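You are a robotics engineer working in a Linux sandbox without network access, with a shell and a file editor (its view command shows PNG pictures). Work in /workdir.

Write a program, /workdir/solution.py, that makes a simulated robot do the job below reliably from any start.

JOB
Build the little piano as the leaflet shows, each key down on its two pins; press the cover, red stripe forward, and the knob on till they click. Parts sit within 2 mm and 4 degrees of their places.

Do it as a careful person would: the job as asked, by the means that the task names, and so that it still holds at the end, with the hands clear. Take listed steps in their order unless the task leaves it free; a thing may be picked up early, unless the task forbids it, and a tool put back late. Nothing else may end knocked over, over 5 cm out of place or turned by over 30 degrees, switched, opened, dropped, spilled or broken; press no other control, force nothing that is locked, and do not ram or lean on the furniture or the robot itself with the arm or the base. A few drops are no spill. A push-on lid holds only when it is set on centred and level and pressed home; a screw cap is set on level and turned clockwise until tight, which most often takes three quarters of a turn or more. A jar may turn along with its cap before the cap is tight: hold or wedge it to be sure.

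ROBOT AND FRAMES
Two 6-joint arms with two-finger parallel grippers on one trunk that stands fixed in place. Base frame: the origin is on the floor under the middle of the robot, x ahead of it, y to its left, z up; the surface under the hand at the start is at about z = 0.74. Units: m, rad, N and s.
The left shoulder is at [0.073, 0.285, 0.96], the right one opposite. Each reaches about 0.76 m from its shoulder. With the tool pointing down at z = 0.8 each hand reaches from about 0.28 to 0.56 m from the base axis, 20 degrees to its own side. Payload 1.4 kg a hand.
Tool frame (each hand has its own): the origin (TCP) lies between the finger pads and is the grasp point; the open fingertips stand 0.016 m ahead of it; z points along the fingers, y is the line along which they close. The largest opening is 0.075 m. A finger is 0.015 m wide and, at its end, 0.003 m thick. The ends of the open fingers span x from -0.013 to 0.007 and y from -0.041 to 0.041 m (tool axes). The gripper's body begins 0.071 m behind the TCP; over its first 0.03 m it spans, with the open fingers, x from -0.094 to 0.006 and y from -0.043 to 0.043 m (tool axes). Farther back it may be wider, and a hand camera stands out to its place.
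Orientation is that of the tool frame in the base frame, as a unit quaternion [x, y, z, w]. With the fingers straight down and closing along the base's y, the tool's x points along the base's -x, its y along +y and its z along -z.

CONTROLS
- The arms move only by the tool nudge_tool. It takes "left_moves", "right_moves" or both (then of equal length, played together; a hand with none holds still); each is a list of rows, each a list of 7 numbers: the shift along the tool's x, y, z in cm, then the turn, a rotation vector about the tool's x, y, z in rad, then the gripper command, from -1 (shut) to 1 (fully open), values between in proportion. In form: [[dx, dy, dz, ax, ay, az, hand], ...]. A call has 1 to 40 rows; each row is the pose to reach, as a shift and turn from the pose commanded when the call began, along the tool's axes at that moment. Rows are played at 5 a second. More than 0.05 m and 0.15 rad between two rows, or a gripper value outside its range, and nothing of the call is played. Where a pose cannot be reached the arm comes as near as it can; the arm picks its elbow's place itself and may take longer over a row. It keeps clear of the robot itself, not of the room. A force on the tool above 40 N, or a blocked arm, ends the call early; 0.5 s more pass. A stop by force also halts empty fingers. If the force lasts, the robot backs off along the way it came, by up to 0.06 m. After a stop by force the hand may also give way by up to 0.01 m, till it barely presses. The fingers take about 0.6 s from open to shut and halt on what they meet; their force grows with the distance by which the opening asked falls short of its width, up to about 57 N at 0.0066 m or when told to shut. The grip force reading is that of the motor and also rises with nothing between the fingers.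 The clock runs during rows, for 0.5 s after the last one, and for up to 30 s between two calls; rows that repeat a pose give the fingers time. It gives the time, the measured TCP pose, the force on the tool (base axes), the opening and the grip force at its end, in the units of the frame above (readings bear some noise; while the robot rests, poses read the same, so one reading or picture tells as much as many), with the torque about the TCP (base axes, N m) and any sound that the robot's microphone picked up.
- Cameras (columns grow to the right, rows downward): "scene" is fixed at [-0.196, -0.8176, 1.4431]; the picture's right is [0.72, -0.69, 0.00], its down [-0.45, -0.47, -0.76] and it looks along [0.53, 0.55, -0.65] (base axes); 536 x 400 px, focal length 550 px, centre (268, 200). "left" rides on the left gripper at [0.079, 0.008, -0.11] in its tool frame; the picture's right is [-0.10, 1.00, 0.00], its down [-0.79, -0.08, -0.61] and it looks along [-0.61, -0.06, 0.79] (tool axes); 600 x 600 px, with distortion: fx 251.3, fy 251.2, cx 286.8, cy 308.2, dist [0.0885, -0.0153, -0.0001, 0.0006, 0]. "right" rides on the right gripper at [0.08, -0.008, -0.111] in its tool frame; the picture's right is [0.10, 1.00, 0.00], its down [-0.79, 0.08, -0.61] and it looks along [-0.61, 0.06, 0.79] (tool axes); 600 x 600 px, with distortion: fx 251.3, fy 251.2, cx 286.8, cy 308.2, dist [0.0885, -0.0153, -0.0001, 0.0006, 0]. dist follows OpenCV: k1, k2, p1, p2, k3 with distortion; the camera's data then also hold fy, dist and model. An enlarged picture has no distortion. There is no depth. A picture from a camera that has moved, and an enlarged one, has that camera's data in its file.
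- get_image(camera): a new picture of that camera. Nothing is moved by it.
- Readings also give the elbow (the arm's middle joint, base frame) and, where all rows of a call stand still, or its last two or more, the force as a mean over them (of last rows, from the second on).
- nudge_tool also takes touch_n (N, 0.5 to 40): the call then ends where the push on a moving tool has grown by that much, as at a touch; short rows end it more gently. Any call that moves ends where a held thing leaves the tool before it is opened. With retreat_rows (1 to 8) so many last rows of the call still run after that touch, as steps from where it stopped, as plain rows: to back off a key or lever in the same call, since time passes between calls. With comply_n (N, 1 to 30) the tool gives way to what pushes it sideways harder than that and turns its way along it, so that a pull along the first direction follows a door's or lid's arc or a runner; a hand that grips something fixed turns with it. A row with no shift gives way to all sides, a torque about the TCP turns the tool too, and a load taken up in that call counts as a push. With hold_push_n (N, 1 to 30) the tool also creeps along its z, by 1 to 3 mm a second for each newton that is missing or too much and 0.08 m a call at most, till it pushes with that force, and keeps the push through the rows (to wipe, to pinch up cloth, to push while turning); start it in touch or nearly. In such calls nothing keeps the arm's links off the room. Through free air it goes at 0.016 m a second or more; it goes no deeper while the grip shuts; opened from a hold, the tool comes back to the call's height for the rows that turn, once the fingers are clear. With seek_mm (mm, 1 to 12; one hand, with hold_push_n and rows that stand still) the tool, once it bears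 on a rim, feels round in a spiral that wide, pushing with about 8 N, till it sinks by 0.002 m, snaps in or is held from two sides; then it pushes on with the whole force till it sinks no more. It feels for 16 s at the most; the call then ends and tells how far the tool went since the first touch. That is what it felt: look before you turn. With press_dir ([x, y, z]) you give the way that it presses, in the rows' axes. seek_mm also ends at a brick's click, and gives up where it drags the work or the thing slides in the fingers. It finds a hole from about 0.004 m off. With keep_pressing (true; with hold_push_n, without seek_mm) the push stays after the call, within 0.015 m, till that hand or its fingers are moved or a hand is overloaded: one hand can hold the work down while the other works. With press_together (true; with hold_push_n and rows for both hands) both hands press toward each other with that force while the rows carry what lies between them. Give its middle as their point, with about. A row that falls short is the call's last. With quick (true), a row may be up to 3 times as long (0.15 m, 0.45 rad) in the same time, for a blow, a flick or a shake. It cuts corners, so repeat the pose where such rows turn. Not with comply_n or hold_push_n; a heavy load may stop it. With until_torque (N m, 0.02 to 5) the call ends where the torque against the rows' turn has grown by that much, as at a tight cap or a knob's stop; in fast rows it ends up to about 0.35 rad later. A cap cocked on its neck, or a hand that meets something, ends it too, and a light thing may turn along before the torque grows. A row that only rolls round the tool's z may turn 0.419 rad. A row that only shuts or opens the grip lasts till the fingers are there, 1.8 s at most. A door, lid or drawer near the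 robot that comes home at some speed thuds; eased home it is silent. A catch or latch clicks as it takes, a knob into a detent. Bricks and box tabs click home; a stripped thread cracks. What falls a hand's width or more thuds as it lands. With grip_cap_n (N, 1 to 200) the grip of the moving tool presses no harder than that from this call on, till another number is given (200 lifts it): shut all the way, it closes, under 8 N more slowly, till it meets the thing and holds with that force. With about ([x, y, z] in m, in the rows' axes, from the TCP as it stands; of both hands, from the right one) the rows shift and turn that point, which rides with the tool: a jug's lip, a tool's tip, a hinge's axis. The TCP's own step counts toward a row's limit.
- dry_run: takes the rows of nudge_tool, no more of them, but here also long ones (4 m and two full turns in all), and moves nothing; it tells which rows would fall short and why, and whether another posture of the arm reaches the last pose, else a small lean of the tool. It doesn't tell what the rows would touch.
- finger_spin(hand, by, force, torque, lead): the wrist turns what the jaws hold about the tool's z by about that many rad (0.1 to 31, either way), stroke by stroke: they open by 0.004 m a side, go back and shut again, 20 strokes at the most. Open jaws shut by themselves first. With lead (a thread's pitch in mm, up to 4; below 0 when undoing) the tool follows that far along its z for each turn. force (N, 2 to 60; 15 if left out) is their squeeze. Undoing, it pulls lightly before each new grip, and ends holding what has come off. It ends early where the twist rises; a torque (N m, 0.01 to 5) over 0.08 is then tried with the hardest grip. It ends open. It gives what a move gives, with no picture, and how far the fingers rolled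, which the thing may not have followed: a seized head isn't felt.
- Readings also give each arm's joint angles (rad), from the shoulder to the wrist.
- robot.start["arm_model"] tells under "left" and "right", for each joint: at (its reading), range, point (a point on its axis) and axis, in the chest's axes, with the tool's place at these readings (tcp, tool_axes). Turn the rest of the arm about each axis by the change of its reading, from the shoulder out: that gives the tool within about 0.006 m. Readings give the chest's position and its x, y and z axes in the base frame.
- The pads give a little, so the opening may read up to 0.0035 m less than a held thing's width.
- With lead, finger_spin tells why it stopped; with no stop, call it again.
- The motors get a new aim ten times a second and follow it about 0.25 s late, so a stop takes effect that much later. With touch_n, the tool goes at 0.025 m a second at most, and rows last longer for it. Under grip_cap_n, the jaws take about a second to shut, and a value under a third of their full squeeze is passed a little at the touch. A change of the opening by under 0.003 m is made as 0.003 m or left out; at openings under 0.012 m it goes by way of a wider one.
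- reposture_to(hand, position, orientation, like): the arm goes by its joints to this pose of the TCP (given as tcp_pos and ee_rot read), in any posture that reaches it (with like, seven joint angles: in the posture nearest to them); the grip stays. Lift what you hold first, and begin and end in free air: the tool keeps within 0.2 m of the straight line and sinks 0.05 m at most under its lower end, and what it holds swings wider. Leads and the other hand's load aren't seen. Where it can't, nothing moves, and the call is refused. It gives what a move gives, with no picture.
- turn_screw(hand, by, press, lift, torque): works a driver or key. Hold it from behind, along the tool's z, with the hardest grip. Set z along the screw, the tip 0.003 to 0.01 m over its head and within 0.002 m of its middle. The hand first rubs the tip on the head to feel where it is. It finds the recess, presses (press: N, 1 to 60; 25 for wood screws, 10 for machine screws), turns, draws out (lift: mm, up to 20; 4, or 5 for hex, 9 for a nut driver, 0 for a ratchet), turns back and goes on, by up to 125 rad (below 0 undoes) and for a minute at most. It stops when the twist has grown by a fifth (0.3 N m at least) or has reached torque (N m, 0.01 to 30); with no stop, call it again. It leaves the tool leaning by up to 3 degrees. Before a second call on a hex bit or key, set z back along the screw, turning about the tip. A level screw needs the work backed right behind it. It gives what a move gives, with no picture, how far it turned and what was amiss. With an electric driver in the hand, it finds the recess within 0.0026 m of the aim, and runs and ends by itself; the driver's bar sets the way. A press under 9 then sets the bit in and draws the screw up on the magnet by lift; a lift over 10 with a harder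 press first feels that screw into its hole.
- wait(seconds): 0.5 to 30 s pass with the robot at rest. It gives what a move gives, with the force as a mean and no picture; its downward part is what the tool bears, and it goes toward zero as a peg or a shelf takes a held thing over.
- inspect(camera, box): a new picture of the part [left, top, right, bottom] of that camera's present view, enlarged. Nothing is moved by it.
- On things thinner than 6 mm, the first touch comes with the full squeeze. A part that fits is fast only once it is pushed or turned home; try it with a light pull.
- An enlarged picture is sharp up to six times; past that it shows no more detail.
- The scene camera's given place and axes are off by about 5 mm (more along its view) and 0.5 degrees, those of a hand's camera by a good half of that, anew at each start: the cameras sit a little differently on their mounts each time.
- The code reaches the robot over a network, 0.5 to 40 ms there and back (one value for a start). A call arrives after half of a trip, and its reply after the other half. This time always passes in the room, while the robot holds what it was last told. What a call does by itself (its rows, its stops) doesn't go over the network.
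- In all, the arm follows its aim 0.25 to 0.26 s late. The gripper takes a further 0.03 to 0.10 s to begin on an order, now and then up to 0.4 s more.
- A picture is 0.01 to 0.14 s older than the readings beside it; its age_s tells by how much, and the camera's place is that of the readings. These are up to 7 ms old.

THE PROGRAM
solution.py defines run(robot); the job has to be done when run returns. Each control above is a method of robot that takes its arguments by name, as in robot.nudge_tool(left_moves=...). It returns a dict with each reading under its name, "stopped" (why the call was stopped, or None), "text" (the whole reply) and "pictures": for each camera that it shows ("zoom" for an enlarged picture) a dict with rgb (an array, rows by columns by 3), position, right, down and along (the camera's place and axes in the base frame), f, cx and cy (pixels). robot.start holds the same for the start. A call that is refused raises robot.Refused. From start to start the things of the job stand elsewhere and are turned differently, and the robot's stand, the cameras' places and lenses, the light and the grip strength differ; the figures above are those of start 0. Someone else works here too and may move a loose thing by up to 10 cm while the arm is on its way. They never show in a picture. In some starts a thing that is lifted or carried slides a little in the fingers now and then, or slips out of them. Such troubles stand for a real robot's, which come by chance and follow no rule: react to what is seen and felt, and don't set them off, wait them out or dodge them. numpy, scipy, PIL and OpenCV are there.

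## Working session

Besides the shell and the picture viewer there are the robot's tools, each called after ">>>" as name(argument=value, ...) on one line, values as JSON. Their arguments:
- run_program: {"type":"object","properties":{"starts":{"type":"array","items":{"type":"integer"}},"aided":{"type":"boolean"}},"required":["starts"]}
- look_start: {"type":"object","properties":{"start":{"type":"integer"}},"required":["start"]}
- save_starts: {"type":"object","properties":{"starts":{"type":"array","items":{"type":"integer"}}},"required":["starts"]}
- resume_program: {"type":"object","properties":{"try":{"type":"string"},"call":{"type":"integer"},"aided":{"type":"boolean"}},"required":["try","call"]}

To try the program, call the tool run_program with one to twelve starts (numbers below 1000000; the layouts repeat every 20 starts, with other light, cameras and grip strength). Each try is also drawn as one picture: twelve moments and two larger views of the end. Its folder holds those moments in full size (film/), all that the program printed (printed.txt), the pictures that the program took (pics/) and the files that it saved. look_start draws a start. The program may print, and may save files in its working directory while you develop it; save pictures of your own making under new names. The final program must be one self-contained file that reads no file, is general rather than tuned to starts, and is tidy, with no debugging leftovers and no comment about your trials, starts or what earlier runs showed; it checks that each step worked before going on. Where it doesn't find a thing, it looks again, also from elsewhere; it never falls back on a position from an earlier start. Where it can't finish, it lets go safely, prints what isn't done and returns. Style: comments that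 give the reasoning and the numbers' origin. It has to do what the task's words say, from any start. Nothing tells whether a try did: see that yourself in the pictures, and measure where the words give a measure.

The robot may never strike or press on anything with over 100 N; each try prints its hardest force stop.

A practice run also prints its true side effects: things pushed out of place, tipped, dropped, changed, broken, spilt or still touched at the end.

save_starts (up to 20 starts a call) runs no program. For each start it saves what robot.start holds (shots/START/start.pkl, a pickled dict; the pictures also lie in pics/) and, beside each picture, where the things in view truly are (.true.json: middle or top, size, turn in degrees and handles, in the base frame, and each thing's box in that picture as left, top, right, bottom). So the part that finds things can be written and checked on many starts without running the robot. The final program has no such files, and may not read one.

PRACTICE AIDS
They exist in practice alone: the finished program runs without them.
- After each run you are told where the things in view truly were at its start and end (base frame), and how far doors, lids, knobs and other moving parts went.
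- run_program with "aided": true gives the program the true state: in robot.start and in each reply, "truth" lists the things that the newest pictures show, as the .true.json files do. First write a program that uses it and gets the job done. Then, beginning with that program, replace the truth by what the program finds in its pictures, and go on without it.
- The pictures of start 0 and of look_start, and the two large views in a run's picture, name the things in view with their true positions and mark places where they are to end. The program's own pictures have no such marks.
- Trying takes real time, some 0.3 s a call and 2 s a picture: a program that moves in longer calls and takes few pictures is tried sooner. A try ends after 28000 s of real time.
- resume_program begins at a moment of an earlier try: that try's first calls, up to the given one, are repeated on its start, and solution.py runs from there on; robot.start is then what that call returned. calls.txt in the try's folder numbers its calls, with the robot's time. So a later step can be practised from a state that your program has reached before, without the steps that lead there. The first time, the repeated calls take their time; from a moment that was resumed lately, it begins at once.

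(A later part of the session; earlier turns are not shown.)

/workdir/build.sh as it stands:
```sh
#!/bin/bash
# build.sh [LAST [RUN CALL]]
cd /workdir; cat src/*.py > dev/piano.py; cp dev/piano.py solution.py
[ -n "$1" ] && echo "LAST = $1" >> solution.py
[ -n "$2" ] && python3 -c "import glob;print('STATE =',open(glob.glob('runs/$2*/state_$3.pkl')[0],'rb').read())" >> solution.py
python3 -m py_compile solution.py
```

View /workdir/runs/071_start500/film.png

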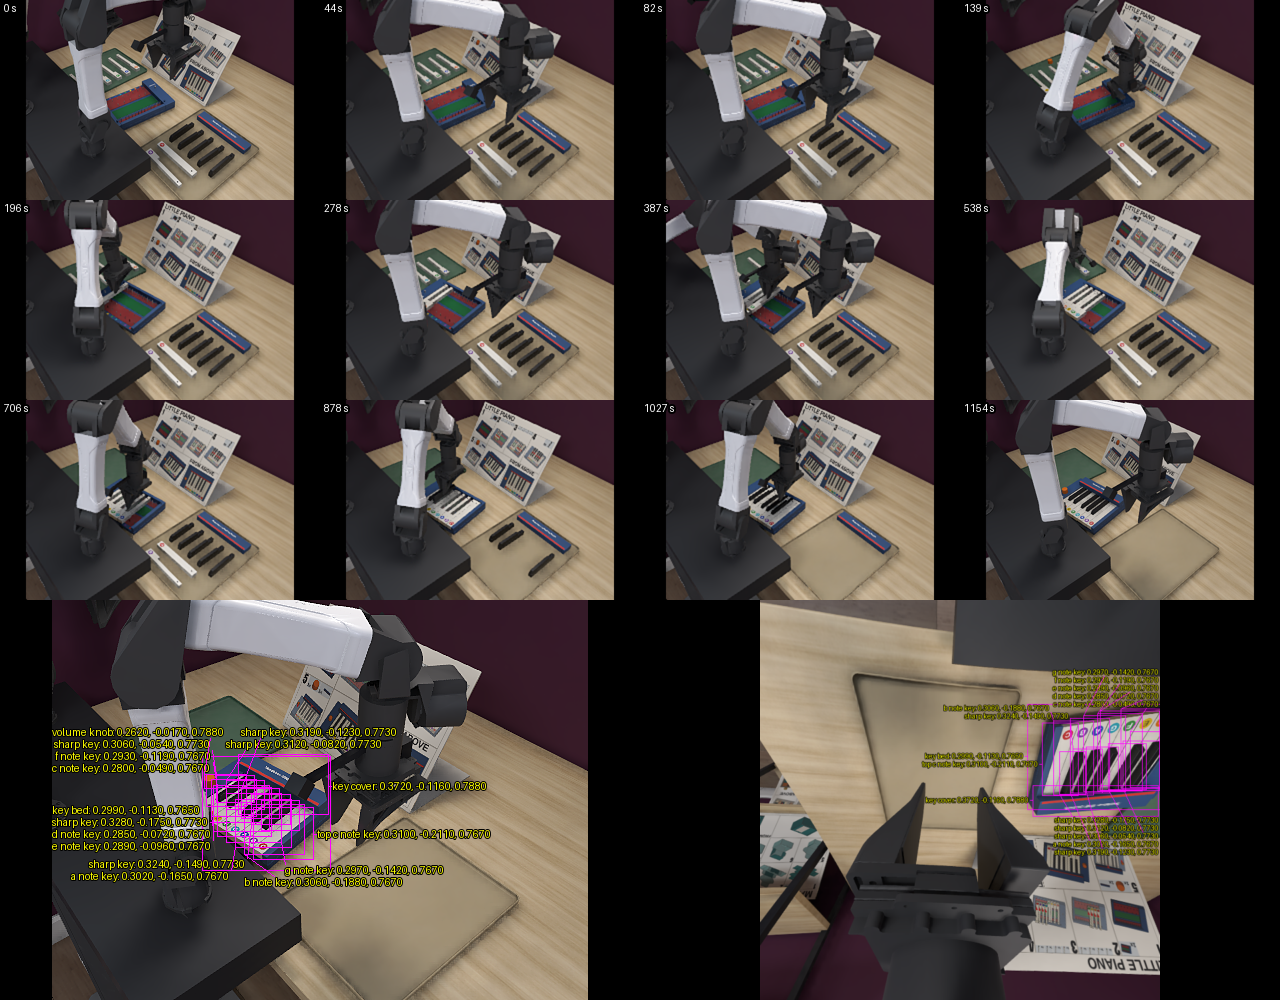

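>>> run_program(starts=[512,2233,40874,7115,918276,35057,698,120439,84612,5576,300117,77778])

```text
start 512: the program ran to its end; ended at 1220 s after 710 calls; force stops 0; side effects: none; picture: runs/072_start512/film.png
truly, at the start (base frame, m): key bed middle [0.401, 0.019, 0.765], turned -88.0 degrees; c note key middle [0.32, 0.288, 0.752], turned -1.0 degrees; sharp key middle [0.419, -0.212, 0.758], turned -93.0 degrees; d note key middle [0.533, 0.377, 0.753], turned 0.0 degrees; sharp key middle [0.415, -0.258, 0.758], turned -96.0 degrees; e note key middle [0.268, 0.288, 0.752], turned 1.0 degrees; f note key middle [0.424, 0.288, 0.752], turned 2.0 degrees; sharp key middle [0.411, -0.304, 0.758], turned -95.0 degrees; g note key middle [0.372, 0.288, 0.752], turned 0.0 degrees; sharp key middle [0.407, -0.35, 0.758], turned -97.0 degrees; a note key middle [0.476, 0.288, 0.752], turned -1.0 degrees; sharp key middle [0.403, -0.395, 0.758], turned -94.0 degrees; b note key middle [0.266, -0.272, 0.752], turned 174.0 degrees; top c note key middle [0.317, -0.276, 0.752], turned 176.0 degrees; key cover middle [0.523, -0.313, 0.754], turned -95.0 degrees; volume knob middle [0.414, 0.42, 0.753], turned 81.0 degrees
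truly, at the end (base frame, m): key bed middle [0.344, 0.001, 0.765], turned -100.0 degrees; c note key middle [0.349, 0.067, 0.767], turned -99.0 degrees; sharp key middle [0.372, 0.054, 0.773], turned -100.0 degrees; d note key middle [0.345, 0.044, 0.767], turned -100.0 degrees; sharp key middle [0.36, -0.015, 0.773], turned -100.0 degrees; e note key middle [0.341, 0.021, 0.767], turned -100.0 degrees; f note key middle [0.337, -0.002, 0.767], turned -100.0 degrees; sharp key middle [0.367, 0.026, 0.773], turned -99.0 degrees; g note key middle [0.333, -0.026, 0.767], turned -100.0 degrees; sharp key middle [0.351, -0.067, 0.773], turned -100.0 degrees; a note key middle [0.329, -0.048, 0.767], turned -100.0 degrees; sharp key middle [0.356, -0.041, 0.773], turned -100.0 degrees; b note key middle [0.325, -0.072, 0.767], turned -100.0 degrees; top c note key middle [0.322, -0.095, 0.767], turned -100.0 degrees; key cover middle [0.412, -0.026, 0.788], turned -100.0 degrees; volume knob middle [0.343, 0.104, 0.788], turned 54.0 degrees
The piano is built.

start 2233: the program ran to its end; ended at 964 s after 631 calls; force stops 0; side effects: none; picture: runs/072_start2233/film.png
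truly, at the start (base frame, m): key bed middle [0.314, -0.143, 0.765], turned -163.0 degrees; c note key middle [0.274, 0.145, 0.752], turned -1.0 degrees; sharp key middle [0.363, -0.356, 0.758], turned -88.0 degrees; d note key middle [0.482, 0.144, 0.752], turned 1.0 degrees; sharp key middle [0.363, -0.402, 0.758], turned -91.0 degrees; e note key middle [0.222, 0.145, 0.752], turned 1.0 degrees; f note key middle [0.378, 0.144, 0.752], turned 2.0 degrees; sharp key middle [0.363, -0.448, 0.758], turned -90.0 degrees; g note key middle [0.326, 0.145, 0.752], turned 0.0 degrees; sharp key middle [0.363, -0.494, 0.758], turned -92.0 degrees; a note key middle [0.43, 0.144, 0.752], turned -1.0 degrees; sharp key middle [0.363, -0.54, 0.758], turned -89.0 degrees; b note key middle [0.215, -0.428, 0.752], turned 179.0 degrees; top c note key middle [0.267, -0.428, 0.752], turned -179.0 degrees; key cover middle [0.475, -0.448, 0.754], turned -90.0 degrees; volume knob middle [0.352, 0.27, 0.753], turned -90.0 degrees
truly, at the end (base frame, m): key bed middle [0.325, -0.129, 0.765], turned -80.0 degrees; c note key middle [0.308, -0.065, 0.767], turned -80.0 degrees; sharp key middle [0.334, -0.07, 0.773], turned -80.0 degrees; d note key middle [0.312, -0.088, 0.767], turned -80.0 degrees; sharp key middle [0.355, -0.192, 0.773], turned -81.0 degrees; e note key middle [0.316, -0.111, 0.767], turned -80.0 degrees; f note key middle [0.32, -0.134, 0.767], turned -80.0 degrees; sharp key middle [0.35, -0.165, 0.773], turned -80.0 degrees; g note key middle [0.324, -0.158, 0.767], turned -80.0 degrees; sharp key middle [0.346, -0.139, 0.773], turned -80.0 degrees; a note key middle [0.328, -0.181, 0.767], turned -80.0 degrees; sharp key middle [0.339, -0.098, 0.773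], turned -80.0 degrees; b note key middle [0.332, -0.204, 0.767], turned -80.0 degrees; top c note key middle [0.336, -0.227, 0.767], turned -80.0 degrees; key cover middle [0.398, -0.133, 0.788], turned -80.0 degrees; volume knob middle [0.29, -0.032, 0.788], turned -75.0 degrees
The piano is built.

start 40874: the program ran to its end; ended at 1042 s after 635 calls; force stops 0; side effects: none; picture: runs/072_start40874/film.png
truly, at the start (base frame, m): key bed middle [0.31, 0.018, 0.765], turned -169.0 degrees; c note key middle [0.27, 0.288, 0.752], turned -1.0 degrees; sharp key middle [0.362, -0.198, 0.758], turned -88.0 degrees; d note key middle [0.478, 0.288, 0.752], turned 1.0 degrees; sharp key middle [0.362, -0.244, 0.758], turned -91.0 degrees; e note key middle [0.218, 0.288, 0.752], turned 1.0 degrees; f note key middle [0.374, 0.288, 0.752], turned 2.0 degrees; sharp key middle [0.363, -0.29, 0.758], turned -90.0 degrees; g note key middle [0.322, 0.288, 0.752], turned 0.0 degrees; sharp key middle [0.362, -0.336, 0.758], turned -92.0 degrees; a note key middle [0.426, 0.288, 0.752], turned -1.0 degrees; sharp key middle [0.338, -0.383, 0.758], turned 83.0 degrees; b note key middle [0.215, -0.27, 0.752], turned 179.0 degrees; top c note key middle [0.267, -0.27, 0.752], turned -179.0 degrees; key cover middle [0.475, -0.29, 0.754], turned -90.0 degrees; volume knob middle [0.348, 0.413, 0.753], turned -90.0 degrees
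truly, at the end (base frame, m): key bed middle [0.308, -0.002, 0.765], turned -90.0 degrees; c note key middle [0.302, 0.065, 0.767], turned -90.0 degrees; sharp key middle [0.326, 0.027, 0.773], turned -90.0 degrees; d note key middle [0.302, 0.041, 0.767], turned -90.0 degrees; sharp key middle [0.326, -0.015, 0.773], turned -90.0 degrees; e note key middle [0.302, 0.017, 0.767], turned -90.0 degrees; f note key middle [0.302, -0.006, 0.767], turned -90.0 degrees; sharp key middle [0.327, 0.055, 0.773], turned -90.0 degrees; g note key middle [0.302, -0.029, 0.767], turned -90.0 degrees; sharp key middle [0.326, -0.041, 0.773], turned -90.0 degrees; a note key middle [0.302, -0.053, 0.767], turned -90.0 degrees; sharp key middle [0.327, -0.068, 0.773], turned -90.0 degrees; b note key middle [0.302, -0.077, 0.767], turned -90.0 degrees; top c note key middle [0.302, -0.1, 0.767], turned -90.0 degrees; key cover middle [0.38, -0.018, 0.788], turned -90.0 degrees; volume knob middle [0.29, 0.1, 0.788], turned -113.0 degrees
The piano is built.

start 7115: the program ran to its end; ended at 1157 s after 659 calls; force stops 0; side effects: none; picture: runs/072_start7115/film.png
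truly, at the start (base frame, m): key bed middle [0.446, -0.057, 0.765], turned -89.0 degrees; c note key middle [0.37, 0.238, 0.752], turned -1.0 degrees; sharp key middle [0.465, -0.264, 0.758], turned -86.0 degrees; d note key middle [0.578, 0.238, 0.752], turned 1.0 degrees; sharp key middle [0.466, -0.31, 0.758], turned -89.0 degrees; e note key middle [0.318, 0.238, 0.752], turned 1.0 degrees; f note key middle [0.474, 0.238, 0.752], turned 2.0 degrees; sharp key middle [0.468, -0.356, 0.758], turned -88.0 degrees; g note key middle [0.422, 0.238, 0.752], turned 0.0 degrees; sharp key middle [0.469, -0.402, 0.758], turned -90.0 degrees; a note key middle [0.526, 0.238, 0.752], turned -1.0 degrees; sharp key middle [0.47, -0.448, 0.758], turned -87.0 degrees; b note key middle [0.32, -0.34, 0.752], turned -179.0 degrees; top c note key middle [0.372, -0.338, 0.752], turned -177.0 degrees; key cover middle [0.58, -0.352, 0.754], turned -88.0 degrees; volume knob middle [0.448, 0.363, 0.753], turned -90.0 degrees
truly, at the end (base frame, m): key bed middle [0.388, -0.01, 0.765], turned -88.0 degrees; c note key middle [0.38, 0.057, 0.767], turned -88.0 degrees; sharp key middle [0.408, -0.048, 0.773], turned -88.0 degrees; d note key middle [0.381, 0.033, 0.767], turned -88.0 degrees; sharp key middle [0.409, -0.075, 0.773], turned -88.0 degrees; e note key middle [0.381, 0.01, 0.767], turned -88.0 degrees; f note key middle [0.382, -0.014, 0.767], turned -88.0 degrees; sharp key middle [0.407, -0.022, 0.773], turned -88.0 degrees; g note key middle [0.383, -0.038, 0.767], turned -88.0 degrees; sharp key middle [0.405, 0.048, 0.773], turned -88.0 degrees; a note key middle [0.384, -0.061, 0.767], turned -88.0 degrees; sharp key middle [0.406, 0.019, 0.773], turned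 -88.0 degrees; b note key middle [0.384, -0.085, 0.767], turned -88.0 degrees; top c note key middle [0.385, -0.108, 0.767], turned -88.0 degrees; key cover middle [0.46, -0.023, 0.788], turned -88.0 degrees; volume knob middle [0.366, 0.091, 0.788], turned -100.0 degrees
The piano is built.

start 918276: the program ran to its end; ended at 1074 s after 650 calls; force stops 0; side effects: none; picture: runs/072_start918276/film.png
truly, at the start (base frame, m): key bed middle [0.439, -0.144, 0.765], turned 178.0 degrees; c note key middle [0.37, 0.138, 0.752], turned -1.0 degrees; sharp key middle [0.46, -0.344, 0.758], turned -86.0 degrees; d note key middle [0.578, 0.138, 0.752], turned 1.0 degrees; sharp key middle [0.462, -0.39, 0.758], turned -89.0 degrees; e note key middle [0.318, 0.138, 0.752], turned 1.0 degrees; f note key middle [0.474, 0.138, 0.752], turned 2.0 degrees; sharp key middle [0.463, -0.436, 0.758], turned -88.0 degrees; g note key middle [0.422, 0.138, 0.752], turned 0.0 degrees; sharp key middle [0.465, -0.482, 0.758], turned -90.0 degrees; a note key middle [0.526, 0.138, 0.752], turned -1.0 degrees; sharp key middle [0.359, -0.527, 0.758], turned -81.0 degrees; b note key middle [0.315, -0.421, 0.752], turned -179.0 degrees; top c note key middle [0.367, -0.419, 0.752], turned -177.0 degrees; key cover middle [0.576, -0.432, 0.754], turned -88.0 degrees; volume knob middle [0.529, 0.27, 0.753], turned 59.0 degrees
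truly, at the end (base frame, m): key bed middle [0.374, -0.116, 0.765], turned -86.0 degrees; c note key middle [0.362, -0.05, 0.767], turned -86.0 degrees; sharp key middle [0.39, -0.086, 0.773], turned -85.0 degrees; d note key middle [0.364, -0.074, 0.767], turned -86.0 degrees; sharp key middle [0.395, -0.154, 0.773], turned -85.0 degrees; e note key middle [0.366, -0.098, 0.767], turned -85.0 degrees; f note key middle [0.368, -0.12, 0.767], turned -86.0 degrees; sharp key middle [0.393, -0.127, 0.773], turned -86.0 degrees; g note key middle [0.37, -0.144, 0.767], turned -85.0 degrees; sharp key middle [0.388, -0.058, 0.773], turned -85.0 degrees; a note key middle [0.372, -0.167, 0.767], turned -85.0 degrees; sharp key middle [0.397, -0.181, 0.773], turned -85.0 degrees; b note key middle [0.373, -0.191, 0.767], turned -85.0 degrees; top c note key middle [0.375, -0.214, 0.767], turned -86.0 degrees; key cover middle [0.446, -0.126, 0.788], turned -86.0 degrees; volume knob middle [0.347, -0.016, 0.788], turned 68.0 degrees
The piano is built.

start 35057: the program ran to its end; ended at 1146 s after 679 calls; force stops 0; side effects: none; picture: runs/072_start35057/film.png
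truly, at the start (base frame, m): key bed middle [0.362, -0.031, 0.765], turned 84.0 degrees; c note key middle [0.363, 0.244, 0.752], turned -4.0 degrees; sharp key middle [0.462, -0.248, 0.758], turned -88.0 degrees; d note key middle [0.571, 0.232, 0.752], turned -2.0 degrees; sharp key middle [0.462, -0.294, 0.758], turned -91.0 degrees; e note key middle [0.311, 0.247, 0.752], turned -2.0 degrees; f note key middle [0.467, 0.238, 0.752], turned -1.0 degrees; sharp key middle [0.463, -0.34, 0.758], turned -90.0 degrees; g note key middle [0.417, 0.23, 0.752], turned 170.0 degrees; sharp key middle [0.462, -0.386, 0.758], turned -92.0 degrees; a note key middle [0.519, 0.235, 0.752], turned -4.0 degrees; sharp key middle [0.462, -0.432, 0.758], turned -89.0 degrees; b note key middle [0.315, -0.32, 0.752], turned 179.0 degrees; top c note key middle [0.367, -0.32, 0.752], turned -179.0 degrees; key cover middle [0.575, -0.34, 0.754], turned -90.0 degrees; volume knob middle [0.448, 0.364, 0.753], turned -93.0 degrees
truly, at the end (base frame, m): key bed middle [0.371, -0.025, 0.765], turned -91.0 degrees; c note key middle [0.367, 0.041, 0.767], turned -91.0 degrees; sharp key middle [0.388, -0.092, 0.773], turned -91.0 degrees; d note key middle [0.366, 0.018, 0.767], turned -91.0 degrees; sharp key middle [0.39, 0.003, 0.773], turned -91.0 degrees; e note key middle [0.365, -0.006, 0.767], turned -91.0 degrees; f note key middle [0.365, -0.029, 0.767], turned -91.0 degrees; sharp key middle [0.391, 0.032, 0.773], turned -91.0 degrees; g note key middle [0.365, -0.053, 0.767], turned -91.0 degrees; sharp key middle [0.389, -0.038, 0.773], turned -91.0 degrees; a note key middle [0.364, -0.076, 0.767], turned -91.0 degrees; sharp key middle [0.389, -0.065, 0.773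], turned -91.0 degrees; b note key middle [0.364, -0.1, 0.767], turned -91.0 degrees; top c note key middle [0.364, -0.123, 0.767], turned -91.0 degrees; key cover middle [0.443, -0.042, 0.788], turned -91.0 degrees; volume knob middle [0.355, 0.077, 0.788], turned -107.0 degrees
The piano is built.

start 698: the program ran to its end; ended at 1036 s after 726 calls; force stops 0; side effects: none; picture: runs/072_start698/film.png
truly, at the start (base frame, m): key bed middle [0.374, 0.025, 0.765], turned -1.0 degrees; c note key middle [0.264, 0.35, 0.752], turned -3.0 degrees; sharp key middle [0.363, -0.148, 0.758], turned -88.0 degrees; d note key middle [0.471, 0.341, 0.752], turned -1.0 degrees; sharp key middle [0.363, -0.194, 0.758], turned -91.0 degrees; e note key middle [0.212, 0.352, 0.752], turned -1.0 degrees; f note key middle [0.367, 0.345, 0.752], turned 0.0 degrees; sharp key middle [0.363, -0.24, 0.758], turned -90.0 degrees; g note key middle [0.315, 0.348, 0.752], turned -2.0 degrees; sharp key middle [0.363, -0.286, 0.758], turned -92.0 degrees; a note key middle [0.419, 0.343, 0.752], turned -3.0 degrees; sharp key middle [0.363, -0.332, 0.758], turned -89.0 degrees; b note key middle [0.215, -0.22, 0.752], turned 179.0 degrees; top c note key middle [0.267, -0.22, 0.752], turned -179.0 degrees; key cover middle [0.475, -0.24, 0.754], turned -90.0 degrees; volume knob middle [0.452, 0.471, 0.753], turned 95.0 degrees
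truly, at the end (base frame, m): key bed middle [0.284, 0.038, 0.765], turned -87.0 degrees; c note key middle [0.275, 0.104, 0.767], turned -87.0 degrees; sharp key middle [0.304, 0.027, 0.773], turned -87.0 degrees; d note key middle [0.276, 0.081, 0.767], turned -87.0 degrees; sharp key middle [0.307, -0.027, 0.773], turned -87.0 degrees; e note key middle [0.277, 0.057, 0.767], turned -87.0 degrees; f note key middle [0.279, 0.034, 0.767], turned -87.0 degrees; sharp key middle [0.305, 0.0, 0.773], turned -87.0 degrees; g note key middle [0.28, 0.011, 0.767], turned -87.0 degrees; sharp key middle [0.301, 0.068, 0.773], turned -87.0 degrees; a note key middle [0.281, -0.013, 0.767], turned -87.0 degrees; sharp key middle [0.3, 0.096, 0.773], turned -87.0 degrees; b note key middle [0.283, -0.036, 0.767], turned -87.0 degrees; top c note key middle [0.284, -0.06, 0.767], turned -87.0 degrees; key cover middle [0.357, 0.027, 0.788], turned -87.0 degrees; volume knob middle [0.26, 0.139, 0.788], turned 73.0 degrees
The piano is built.

start 120439: the program ran to its end; ended at 978 s after 647 calls; force stops 0; side effects: none; picture: runs/072_start120439/film.png
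truly, at the start (base frame, m): key bed middle [0.34, -0.064, 0.765], turned -178.0 degrees; c note key middle [0.27, 0.188, 0.752], turned -1.0 degrees; sharp key middle [0.367, -0.308, 0.758], turned -90.0 degrees; d note key middle [0.478, 0.188, 0.752], turned 1.0 degrees; sharp key middle [0.366, -0.354, 0.758], turned -93.0 degrees; e note key middle [0.218, 0.188, 0.752], turned 1.0 degrees; f note key middle [0.374, 0.188, 0.752], turned 2.0 degrees; sharp key middle [0.364, -0.4, 0.758], turned -92.0 degrees; g note key middle [0.322, 0.188, 0.752], turned 0.0 degrees; sharp key middle [0.363, -0.446, 0.758], turned -94.0 degrees; a note key middle [0.426, 0.188, 0.752], turned -1.0 degrees; sharp key middle [0.361, -0.492, 0.758], turned -91.0 degrees; b note key middle [0.218, -0.375, 0.752], turned 177.0 degrees; top c note key middle [0.269, -0.377, 0.752], turned 179.0 degrees; key cover middle [0.477, -0.404, 0.754], turned -92.0 degrees; volume knob middle [0.358, 0.317, 0.753], turned -19.0 degrees
truly, at the end (base frame, m): key bed middle [0.296, -0.062, 0.765], turned -90.0 degrees; c note key middle [0.29, 0.004, 0.767], turned -90.0 degrees; sharp key middle [0.314, -0.102, 0.773], turned -90.0 degrees; d note key middle [0.29, -0.019, 0.767], turned -90.0 degrees; sharp key middle [0.314, -0.128, 0.773], turned -90.0 degrees; e note key middle [0.29, -0.043, 0.767], turned -90.0 degrees; f note key middle [0.29, -0.066, 0.767], turned -90.0 degrees; sharp key middle [0.315, -0.033, 0.773], turned -90.0 degrees; g note key middle [0.29, -0.089, 0.767], turned -90.0 degrees; sharp key middle [0.315, -0.005, 0.773], turned -90.0 degrees; a note key middle [0.29, -0.113, 0.767], turned -90.0 degrees; sharp key middle [0.314, -0.075, 0.773],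 turned -90.0 degrees; b note key middle [0.29, -0.137, 0.767], turned -90.0 degrees; top c note key middle [0.29, -0.16, 0.767], turned -90.0 degrees; key cover middle [0.368, -0.078, 0.788], turned -90.0 degrees; volume knob middle [0.278, 0.039, 0.788], turned -25.0 degrees
The piano is built.

start 84612: the program ran to its end; ended at 1099 s after 670 calls; force stops 0; side effects: none; picture: runs/072_start84612/film.png
truly, at the start (base frame, m): key bed middle [0.401, 0.019, 0.765], turned -88.0 degrees; c note key middle [0.32, 0.288, 0.752], turned -1.0 degrees; sharp key middle [0.418, -0.212, 0.758], turned -93.0 degrees; d note key middle [0.533, 0.377, 0.753], turned 0.0 degrees; sharp key middle [0.415, -0.258, 0.758], turned -96.0 degrees; e note key middle [0.268, 0.288, 0.752], turned 1.0 degrees; f note key middle [0.424, 0.288, 0.752], turned 2.0 degrees; sharp key middle [0.411, -0.304, 0.758], turned -95.0 degrees; g note key middle [0.372, 0.288, 0.752], turned 0.0 degrees; sharp key middle [0.407, -0.35, 0.758], turned -97.0 degrees; a note key middle [0.476, 0.288, 0.752], turned -1.0 degrees; sharp key middle [0.403, -0.396, 0.758], turned -94.0 degrees; b note key middle [0.265, -0.272, 0.752], turned 174.0 degrees; top c note key middle [0.317, -0.276, 0.752], turned 176.0 degrees; key cover middle [0.523, -0.313, 0.754], turned -95.0 degrees; volume knob middle [0.414, 0.42, 0.753], turned 81.0 degrees
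truly, at the end (base frame, m): key bed middle [0.341, 0.002, 0.765], turned -101.0 degrees; c note key middle [0.348, 0.068, 0.767], turned -101.0 degrees; sharp key middle [0.347, -0.067, 0.773], turned -101.0 degrees; d note key middle [0.343, 0.045, 0.767], turned -101.0 degrees; sharp key middle [0.352, -0.041, 0.773], turned -100.0 degrees; e note key middle [0.339, 0.022, 0.767], turned -101.0 degrees; f note key middle [0.334, -0.001, 0.767], turned -101.0 degrees; sharp key middle [0.37, 0.054, 0.773], turned -101.0 degrees; g note key middle [0.33, -0.025, 0.767], turned -101.0 degrees; sharp key middle [0.357, -0.014, 0.773], turned -101.0 degrees; a note key middle [0.325, -0.048, 0.767], turned -101.0 degrees; sharp key middle [0.365, 0.026, 0.773], turned -101.0 degrees; b note key middle [0.322, -0.071, 0.767], turned -101.0 degrees; top c note key middle [0.317, -0.094, 0.767], turned -101.0 degrees; key cover middle [0.408, -0.027, 0.788], turned -100.0 degrees; volume knob middle [0.342, 0.105, 0.788], turned 51.0 degrees
The piano is built.

start 5576: the program ran to its end; ended at 1064 s after 663 calls; force stops 0; side effects: none; picture: runs/072_start5576/film.png
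truly, at the start (base frame, m): key bed middle [0.439, -0.144, 0.765], turned 178.0 degrees; c note key middle [0.37, 0.138, 0.752], turned -1.0 degrees; sharp key middle [0.46, -0.344, 0.758], turned -86.0 degrees; d note key middle [0.578, 0.138, 0.752], turned 1.0 degrees; sharp key middle [0.462, -0.39, 0.758], turned -89.0 degrees; e note key middle [0.318, 0.138, 0.752], turned 1.0 degrees; f note key middle [0.474, 0.138, 0.752], turned 2.0 degrees; sharp key middle [0.463, -0.436, 0.758], turned -88.0 degrees; g note key middle [0.422, 0.138, 0.752], turned 0.0 degrees; sharp key middle [0.465, -0.482, 0.758], turned -90.0 degrees; a note key middle [0.526, 0.138, 0.752], turned -1.0 degrees; sharp key middle [0.359, -0.527, 0.758], turned -81.0 degrees; b note key middle [0.315, -0.421, 0.752], turned -179.0 degrees; top c note key middle [0.367, -0.419, 0.752], turned -177.0 degrees; key cover middle [0.576, -0.432, 0.754], turned -88.0 degrees; volume knob middle [0.529, 0.27, 0.753], turned 59.0 degrees
truly, at the end (base frame, m): key bed middle [0.372, -0.117, 0.765], turned -86.0 degrees; c note key middle [0.361, -0.052, 0.767], turned -86.0 degrees; sharp key middle [0.386, -0.059, 0.773], turned -86.0 degrees; d note key middle [0.362, -0.075, 0.767], turned -86.0 degrees; sharp key middle [0.395, -0.182, 0.773], turned -86.0 degrees; e note key middle [0.364, -0.099, 0.767], turned -86.0 degrees; f note key middle [0.366, -0.121, 0.767], turned -86.0 degrees; sharp key middle [0.388, -0.087, 0.773], turned -86.0 degrees; g note key middle [0.367, -0.146, 0.767], turned -86.0 degrees; sharp key middle [0.391, -0.129, 0.773], turned -86.0 degrees; a note key middle [0.37, -0.169, 0.767], turned -86.0 degrees; sharp key middle [0.393, -0.156, 0.773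], turned -86.0 degrees; b note key middle [0.371, -0.193, 0.767], turned -86.0 degrees; top c note key middle [0.373, -0.216, 0.767], turned -86.0 degrees; key cover middle [0.444, -0.128, 0.788], turned -86.0 degrees; volume knob middle [0.346, -0.017, 0.788], turned 66.0 degrees
The piano is built.

start 300117: the program ran to its end; ended at 1261 s after 714 calls; force stops 0; side effects: none; picture: runs/072_start300117/film.png
truly, at the start (base frame, m): key bed middle [0.362, -0.031, 0.765], turned 84.0 degrees; c note key middle [0.363, 0.244, 0.752], turned -4.0 degrees; sharp key middle [0.462, -0.248, 0.758], turned -88.0 degrees; d note key middle [0.571, 0.232, 0.752], turned -2.0 degrees; sharp key middle [0.462, -0.294, 0.758], turned -91.0 degrees; e note key middle [0.311, 0.247, 0.752], turned -2.0 degrees; f note key middle [0.467, 0.238, 0.752], turned -1.0 degrees; sharp key middle [0.463, -0.34, 0.758], turned -90.0 degrees; g note key middle [0.417, 0.23, 0.752], turned 170.0 degrees; sharp key middle [0.462, -0.386, 0.758], turned -92.0 degrees; a note key middle [0.519, 0.235, 0.752], turned -4.0 degrees; sharp key middle [0.462, -0.432, 0.758], turned -89.0 degrees; b note key middle [0.315, -0.32, 0.752], turned 179.0 degrees; top c note key middle [0.367, -0.32, 0.752], turned -179.0 degrees; key cover middle [0.575, -0.34, 0.754], turned -90.0 degrees; volume knob middle [0.448, 0.364, 0.753], turned -93.0 degrees
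truly, at the end (base frame, m): key bed middle [0.37, -0.023, 0.765], turned -91.0 degrees; c note key middle [0.365, 0.044, 0.767], turned -91.0 degrees; sharp key middle [0.387, -0.089, 0.773], turned -91.0 degrees; d note key middle [0.365, 0.02, 0.767], turned -91.0 degrees; sharp key middle [0.388, -0.036, 0.773], turned -91.0 degrees; e note key middle [0.364, -0.003, 0.767], turned -91.0 degrees; f note key middle [0.364, -0.027, 0.767], turned -91.0 degrees; sharp key middle [0.389, 0.005, 0.773], turned -91.0 degrees; g note key middle [0.363, -0.05, 0.767], turned -91.0 degrees; sharp key middle [0.389, 0.033, 0.773], turned -91.0 degrees; a note key middle [0.362, -0.074, 0.767], turned -91.0 degrees; sharp key middle [0.387, -0.063, 0.773], turned -91.0 degrees; b note key middle [0.362, -0.097, 0.767], turned -91.0 degrees; top c note key middle [0.361, -0.121, 0.767], turned -91.0 degrees; key cover middle [0.408, 0.28, 0.754], turned -153.0 degrees; volume knob middle [0.451, 0.37, 0.753], turned -93.0 degrees
Stopped: the cover cannot be brought to its place. Not put on: cover, knob.

start 77778: the program ran to its end; ended at 1029 s after 685 calls; force stops 0; side effects: none; picture: runs/072_start77778/film.png
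truly, at the start (base frame, m): key bed middle [0.374, 0.025, 0.765], turned -1.0 degrees; c note key middle [0.264, 0.35, 0.752], turned -3.0 degrees; sharp key middle [0.362, -0.148, 0.758], turned -88.0 degrees; d note key middle [0.471, 0.341, 0.752], turned -1.0 degrees; sharp key middle [0.362, -0.194, 0.758], turned -91.0 degrees; e note key middle [0.212, 0.352, 0.752], turned -1.0 degrees; f note key middle [0.368, 0.345, 0.752], turned 0.0 degrees; sharp key middle [0.363, -0.24, 0.758], turned -90.0 degrees; g note key middle [0.316, 0.347, 0.752], turned -2.0 degrees; sharp key middle [0.362, -0.286, 0.758], turned -92.0 degrees; a note key middle [0.42, 0.343, 0.752], turned -3.0 degrees; sharp key middle [0.362, -0.332, 0.758], turned -89.0 degrees; b note key middle [0.215, -0.22, 0.752], turned 179.0 degrees; top c note key middle [0.267, -0.22, 0.752], turned -179.0 degrees; key cover middle [0.475, -0.24, 0.754], turned -90.0 degrees; volume knob middle [0.452, 0.471, 0.753], turned 95.0 degrees
truly, at the end (base frame, m): key bed middle [0.289, 0.039, 0.765], turned -66.0 degrees; c note key middle [0.256, 0.097, 0.767], turned -66.0 degrees; sharp key middle [0.294, 0.073, 0.773], turned -66.0 degrees; d note key middle [0.265, 0.076, 0.767], turned -66.0 degrees; sharp key middle [0.31, 0.035, 0.773], turned -67.0 degrees; e note key middle [0.275, 0.054, 0.767], turned -66.0 degrees; f note key middle [0.285, 0.033, 0.767], turned -66.0 degrees; sharp key middle [0.332, -0.014, 0.773], turned -66.0 degrees; g note key middle [0.294, 0.011, 0.767], turned -66.0 degrees; sharp key middle [0.321, 0.01, 0.773], turned -67.0 degrees; a note key middle [0.303, -0.011, 0.767], turned -66.0 degrees; sharp key middle [0.283, 0.098, 0.773], turned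 -66.0 degrees; b note key middle [0.313, -0.032, 0.767], turned -66.0 degrees; top c note key middle [0.323, -0.053, 0.767], turned -66.0 degrees; key cover middle [0.36, 0.053, 0.788], turned -66.0 degrees; volume knob middle [0.231, 0.125, 0.788], turned 94.0 degrees
The piano is built.
```

View /workdir/runs/072_start300117/film.png

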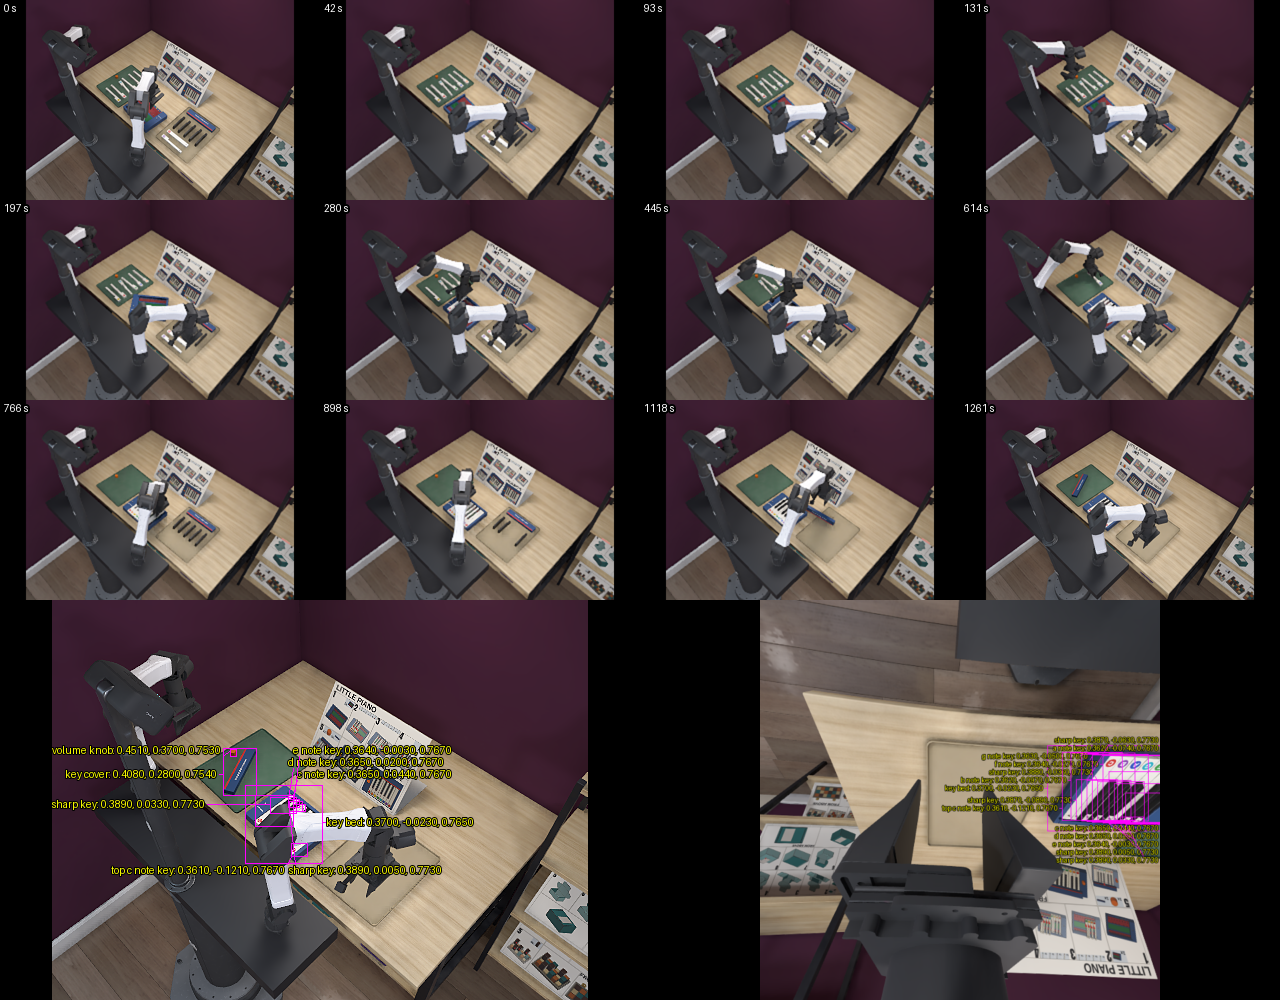

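```bash
cd /workdir; cat src/h_plan.py; sed -n '/def take_back/,$p' src/i_work.py | tail -n +10
```

```text
# ----------------------------------------------------------------------------------------
# Choosing grasps, and a place for the bed
# ----------------------------------------------------------------------------------------

FINGERTIP = 16.
HOVER = 55.                 # from this far above a grasp the camera sees the whole part
PITCHES = np.array([0, 10, -10, 20, -20, 28]) * DEG
SLANTS = np.array([0, 6, -6, 11, -11, 16, -16]) * DEG
REGRASP_COST = 6.
# Corners of the hand's bulk in the tool frame: fingers' backs, body and camera.
BULK = np.array([(x, side * y, z) for x, y, z in ((-60, 50, -60), (6, 50, -60), (-94, 43, -71), (105, 30, -100))
                 for side in (-1, 1)])


def grasp_pose(hold, heading, pitch, slant=0.):
    """The tool's pose with its fingertips at hold. Pitch leans it along heading, slant across."""
    return flat(*hold, heading) @ turn(x=slant) @ turn(y=math.pi - pitch) @ shift(z=-FINGERTIP)


def grasp_on(part, backward, pitch, slant=0.):
    """The fingers close across the part, and the camera rides over one end of it.

    A key is put in with the camera over its front. The cover is held off its middle, which
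    brings its near end into the picture.
    """
    hold = part.hold - (18 * part.long_axis * (-1) ** backward if part is COVER else 0)
    return grasp_pose(hold, part.heading + math.pi * backward, pitch, slant)


def pin_shape():
    pins = Shape(9.)
    for part, seat in STEPS:
        for (x, y, z), height in zip(apply(seat, part.holes), part.pins):
            pins.add(drum(x, y, 2, 0, z + height, 4), WHITE, edges="none")
    return pins


def hand_points(opening):
    """Points on the outlines of the fingers and on the near side of the hand's bulk."""
    fingers = [apply(P, shape.edges[::5, :3]) for shape, P in gripper(opening)[:2]]
    return np.vstack([*fingers, BULK, HAND_HULL[:6], [(x, y, -59) for x in (-94, -45, 7) for y in range(-66, 67, 22)]])


class Relief:
    """The height of the table and of the things on it, in cells of 2 mm."""

    CORNER, CELLS = np.array([50, -700]), np.array([350, 700])

    def __init__(self, things):
        x, y = (low + 1 + 2. * np.arange(n) for low, n in zip(self.CORNER, self.CELLS))
        eye, grid = shift(z=1e5) @ turn(x=math.pi), np.stack(np.meshgrid(x, -y, [1e5 - LEVEL]), -1)
        depth = cast([(shape, inv(eye) @ P) for shape, P in things], grid.reshape(-1, 3))[0]
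        self.height = np.maximum(1e5 - depth, TABLE).reshape(grid.shape[:2])
        self.grown = cv2.dilate(self.height, np.ones((3, 3)))

    def gaps(self, points, grown=False):
        """How far points are above it; grown widens each thing by one cell."""
        x, y = np.moveaxis(np.clip((points[..., :2] - self.CORNER) / 2, 0, self.CELLS - 1).astype(int), -1, 0)
        return points[..., 2] - (self.grown if grown else self.height)[y, x]


class Way:
    """A way to pick a part up. The more the hand leans, the more it costs."""

    def __init__(self, arm, seen, backward, pitch, slant, spin):
        self.arm, self.seen, self.slant, self.spin = arm, seen, slant, spin
        self.cost = (pitch / 0.3) ** 2 + (slant / 0.2) ** 2
        self.grasp = grasp_on(seen.part, backward, pitch)
        self.approach = grasp_on(seen.part, backward, pitch, slant)
        self.note = '%s back%d pitch%d slant%d cost%.1f' % (arm.side, backward, round(pitch / DEG), round(slant / DEG), self.cost)  #D

    @property
    def pick(self):
        """The tool's pose. The knob has no front, so its own turn is left out."""
        T = self.seen.pose
        return (flat(*T[:3, 3], self.spin) if self.seen.part.round else T) @ self.approach


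class Planner(Bench):
    @property
    def known(self):
        return self.obstacles + [(seen.part.shape, seen.pose) for seen in self.loose if seen.views > 1]

    def relief(self):
        return Relief(self.known + [(pin_shape(), self.bed)])

    def strain(self, arm, T):
        """A cost for working at T and just above it; infinite if that is out of reach."""
        # The leaflet stands behind the farthest things, and leans back by a quarter of its height.
        bulk = apply(T, BULK)
        if (bulk[:, 0] > self.far + 0.25 * (bulk[:, 2] - LEVEL)).any():
            return math.inf
        margin = arm.margin(T)
        if margin > 0.1:
            margin = min(margin, arm.margin(shift(z=HOVER) @ T) + 0.1)
        stretch = max(0., arm.solve(T)[1] - 485)        # a nearly straight arm lands badly
        return max(0., 0.8 - margin) ** 2 * 2 + (stretch / 12) ** 2 if margin > 0.1 else math.inf

    def ways_to_pick(self, seen, any_end=False):
        part, ways = seen.part, []
        for arm in self.arms:
            if np.linalg.norm((seen.middle - arm.base)[:2]) > 720:
                continue
            bearing = math.atan2(*(seen.middle - arm.base)[1::-1])
            for backward in (0, 1) if any_end or part is COVER else (0,):
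                for pitch in PITCHES:
                    options = []
                    for slant in SLANTS:
                        way = Way(arm, seen, backward, pitch, slant, bearing - 90 * DEG)
                        if all(way.cost < other.cost for other in options):
                            way.cost += self.strain(arm, way.pick) + 10 * (arm.clearance(way.pick) < seen.refused + 4)
                            options.append(way)
                    ways += [way for way in sorted(options, key=lambda way: way.cost)[:1] if way.cost < math.inf]
        return sorted(ways, key=lambda way: way.cost)

    def best_way(self, ways, target):
        """The cheapest of ways that also reaches target with the part, as (cost, way)."""
        best = math.inf, None
        for way in ways:
            if way.cost >= best[0]:
                break
            T = target @ way.grasp
            stretch = max(0., way.arm.solve(shift(z=20) @ T)[1] - 470)      # the pins call for more care than a pick
            cost = way.cost + self.strain(way.arm, T) + (stretch / 20) ** 2
            if cost < best[0]:
                best = cost, way
        return best

    def placeable(self, part, target):
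        return any(self.strain(arm, target @ grasp_on(part, backward, pitch)) < math.inf
                   for pitch in PITCHES for arm in self.arms for backward in range(1 + (part is COVER)))

    def finger_room(self, seen):
        """The gap beside a part where it is gripped, up to 30 mm."""
        part, gaps = seen.part, [30.]
        for other in self.loose:
            if other is not seen and other.views > 1:
                points = apply(inv(seen.pose) @ other.pose, other.part.outline) - part.hold
                gaps += list(np.abs(points[np.abs(points @ part.long_axis) < 35] @ part.short_axis) - part.width / 2)
        return min(gaps)

    def spots(self, seen, behind=False):
        """Places on the trays' floors, or behind the bed, to set a part down 18 mm clear of all else."""
        part, floors = seen.part, [(floor, LEVEL) for floor in self.floors]
        if behind:
            floors.append((ConvexHull(apply(self.bed, box(-130, 100, 110, 160, 0, 0))[:, :2]), TABLE))
        others = [other.outline for other in self.loose if other is not seen and other.views > 1]
        taken = cKDTree(np.vstack(others + [apply(self.bed, BED_OUTLINE)[:, :2]] + self.clutter))
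        for floor, z in floors:
            step, heading = 12 if behind else 25, 0. if z == LEVEL else yaw_of(self.bed)
            xs, ys = (np.arange(low + 10, high, step) for low, high in zip(floor.min_bound, floor.max_bound))
            for x, y, yaw in product(xs, ys, heading + np.arange(12) * 30 * DEG):
                spot = Sighting(part, flat(x, y, z, yaw) @ shift(-part.middle[0], -part.middle[1]), 1.)
                points = spot.outline
                if ((points @ floor.equations[:, :2].T + floor.equations[:, 2]).max() < 5
                        and taken.query(points)[0].min() > 18):
                    yield spot

    def best_detour(self, seen, target):
        """For a part that no grasp brings to target: a way to pick it up, and a spot from which one does."""
        ways, best = self.ways_to_pick(seen, any_end=True), (math.inf, None, None)
        for spot in self.spots(seen):
            cost, way = self.best_way(ways, spot.pose)
            cost += 0.002 * np.linalg.norm(spot.middle - seen.middle)
            if cost < best[0]:
                best = min(best, (cost + self.best_way(self.ways_to_pick(spot), target)[0], way, spot),
                           key=lambda option: option[0])
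        return best[1:]

    def crowding(self, bed):
        """How far the bed at this pose would reach into the trays, which end up to 30 mm beyond the parts."""
        points = np.vstack([apply(seen.pose, seen.part.outline) for seen in self.loose if seen.views > 1])
        points = apply(inv(bed), points)
        gaps = np.maximum(BED.corners.min(0) - points, points - BED.corners.max(0))[:, :2].max(1)
        return max(0., 34 - gaps.min())

    def bed_costs(self, steps):
        """A function that tells how hard steps would be with the bed at a given pose."""
        spare = {part: self.sightings(part) for part, _ in steps}
        picks = [(part, seat, self.ways_to_pick(spare[part].pop(0))) for part, seat in steps if spare[part]]

        def cost(bed):
            total = 0.
            for part, seat, ways in picks:
                direct = self.best_way(ways, bed @ seat)[0]
                total += min(direct, REGRASP_COST) if direct < math.inf or self.placeable(part, bed @ seat) else 100
            return total
        return cost

    def best_bed_pose(self, cost):
        """Where to put the bed: facing the robot, and no nearer to the table's edge than things lie now."""
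        middle = apply(self.bed, BED_MIDDLE)
        options = []
        for yaw in np.arange(-120, -59, 10) * DEG:
            nearest = self.near - apply(turn(z=yaw), BED.corners - BED_MIDDLE)[:, 0].min() + 10
            for x in np.arange(max(nearest, 280), max(nearest, middle[0]) + 20, 30):
                for y in middle[1] + np.array([0, -15, 15, -30, 30, -45, 45]):
                    T = flat(x, y, self.bed[2, 3], yaw) @ shift(*-BED_MIDDLE)
                    distance = np.linalg.norm(middle[:2] - (x, y))
                    options.append((0.4 * self.crowding(T) + 0.003 * distance + (yaw + 90 * DEG) ** 2, T))
        best = math.inf, None
        for effort, T in sorted(options, key=lambda option: option[0]):
            if effort < min(best[0], 4):
                best = min(best, (effort + cost(T), T), key=lambda option: option[0])
        return best



    def put_in(self, arm, seat):
        """Puts the held part in its seat; failing that, it is laid aside."""
        part, arm.clicks = arm.part, 0
        for _ in range(3):
            if not self.insert(arm, seat):
                break
            grasp = arm.grasp
            height = self.seat_part(arm, seat)
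            if height is None:
                return True
            self.take_back(arm, part, grasp, self.bed @ seat @ shift(z=max(height, 0)))
        self.put_aside(arm)
        return False

    def fetch(self, part, seat):
        """One try at bringing a part to its seat, if need be by way of a new grasp; True if it is home."""
        if np.linalg.norm(apply(self.bed, BED_MIDDLE) - self.placed) > 30:      # at first, or once it has been moved
            self.place_bed()
        target, spot = self.bed @ seat, None
        way = min((self.best_way(self.ways_to_pick(seen), target) for seen in self.sightings(part)),
                  key=lambda option: option[0])[1]
        if way is None:
            way, spot = self.best_detour(self.sightings(part)[0], target)
        if way is None:
            raise Stuck("the %s cannot be brought to its place" % part.name)
        if not self.pick(way):
            return False
        if not spot:
            return self.put_in(way.arm, seat)
        if not self.set_down(way.arm, spot):
            self.put_aside(way.arm)
        return False
```

```bash
cd /workdir; ./build.sh; ls runs/072_start300117/pics | sort -n | tail -90 | grep png | tr '\n' ' '; tail -n 130 runs/072_start300117/calls.txt | awk '{printf "%s:%s:%s  ", $1,$2,substr($4,1,4)}'
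```

```text
602_zoom.png 604_right.png 605_zoom.png 607_right.png 608_zoom.png 620_right.png 621_zoom.png 623_right.png 624_zoom.png 630_right.png 631_zoom.png 633_right.png 634_zoom.png 639_right.png 640_zoom.png 642_right.png 643_zoom.png 653_right.png 654_zoom.png 656_right.png 657_zoom.png 663_right.png 664_zoom.png 667_right.png 668_zoom.png 670_right.png 671_zoom.png 681_right.png 682_zoom.png 685_right.png 686_zoom.png 703_right.png 705_right.png 707_right.png 709_right.png 711_right.png 714_right.png 716_right.png 718_right.png 720_right.png 722_right.png 745_left.png 752_left.png 758_left.png 765_left.png 585:994.5:get_  586:994.5:insp  587:997.6:nudg  588:997.6:get_  589:997.6:insp  590:999.5:nudg  591:1002.0:nudg  592:1003.5:nudg  593:1006.2:nudg  594:1008.1:nudg  595:1009.0:nudg  596:1011.0:nudg  597:1012.5:nudg  598:1012.5:get_  599:1012.5:insp  600:1016.5:nudg  601:1016.5:get_  602:1016.6:insp  603:1019.1:nudg  604:1020.6:nudg  605:1022.9:nudg  606:1024.2:nudg  607:1026.3:nudg  608:1026.4:get_  609:1026.4:insp  610:1031.1:nudg  611:1035.0:nudg  612:1035.0:get_  613:1035.0:insp  614:1038.5:nudg  615:1038.5:get_  616:1038.5:insp  617:1040.4:nudg  618:1042.9:nudg  619:1044.4:nudg  620:1047.3:nudg  621:1049.2:nudg  622:1050.1:nudg  623:1054.8:nudg  624:1056.5:nudg  625:1056.5:get_  626:1056.6:insp  627:1060.6:nudg  628:1064.5:nudg  629:1064.5:get_  630:1064.5:insp  631:1066.7:nudg  632:1068.4:nudg  633:1072.4:nudg  634:1074.5:nudg  635:1076.2:nudg  636:1077.5:nudg  637:1079.8:nudg  638:1081.1:nudg  639:1083.4:nudg  640:1084.1:repo  641:1084.8:repo  642:1086.5:nudg  643:1087.4:nudg  644:1088.9:nudg  645:1089.8:nudg  646:1093.0:nudg  647:1093.0:get_  648:1095.9:nudg  649:1095.9:get_  650:1100.9:nudg  651:1100.9:get_  652:1104.0:nudg  653:1104.0:get_  654:1107.3:nudg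  655:1107.3:get_  656:1118.0:nudg  657:1118.0:get_  658:1120.9:nudg  659:1121.0:get_  660:1125.9:nudg  661:1125.9:get_  662:1128.8:nudg  663:1128.8:get_  664:1132.2:nudg  665:1132.2:get_  666:1145.7:nudg  667:1147.2:nudg  668:1151.1:nudg  669:1155.0:nudg  670:1157.7:nudg  671:1159.2:nudg  672:1160.7:nudg  673:1163.4:nudg  674:1165.1:nudg  675:1173.7:nudg  676:1176.6:nudg  677:1178.3:nudg  678:1181.0:nudg  679:1182.9:nudg  680:1186.6:nudg  681:1188.1:nudg  682:1189.6:nudg  683:1191.2:nudg  684:1194.5:nudg  685:1200.4:nudg  686:1203.1:nudg  687:1203.1:get_  688:1207.0:nudg  689:1210.9:nudg  690:1213.8:nudg  691:1215.6:nudg  692:1216.9:nudg  693:1218.8:nudg  694:1218.8:get_  695:1222.7:nudg  696:1225.6:nudg  697:1227.3:nudg  698:1228.8:nudg  699:1230.0:nudg  700:1230.1:get_  701:1234.0:nudg  702:1237.3:nudg  703:1239.0:nudg  704:1240.3:nudg  705:1242.9:nudg  706:1242.9:get_  707:1246.8:nudg  708:1249.9:nudg  709:1251.4:nudg  710:1253.9:nudg  711:1255.7:nudg  712:1256.8:nudg  713:1259.5:nudg  714:1260.8:nudg  
```

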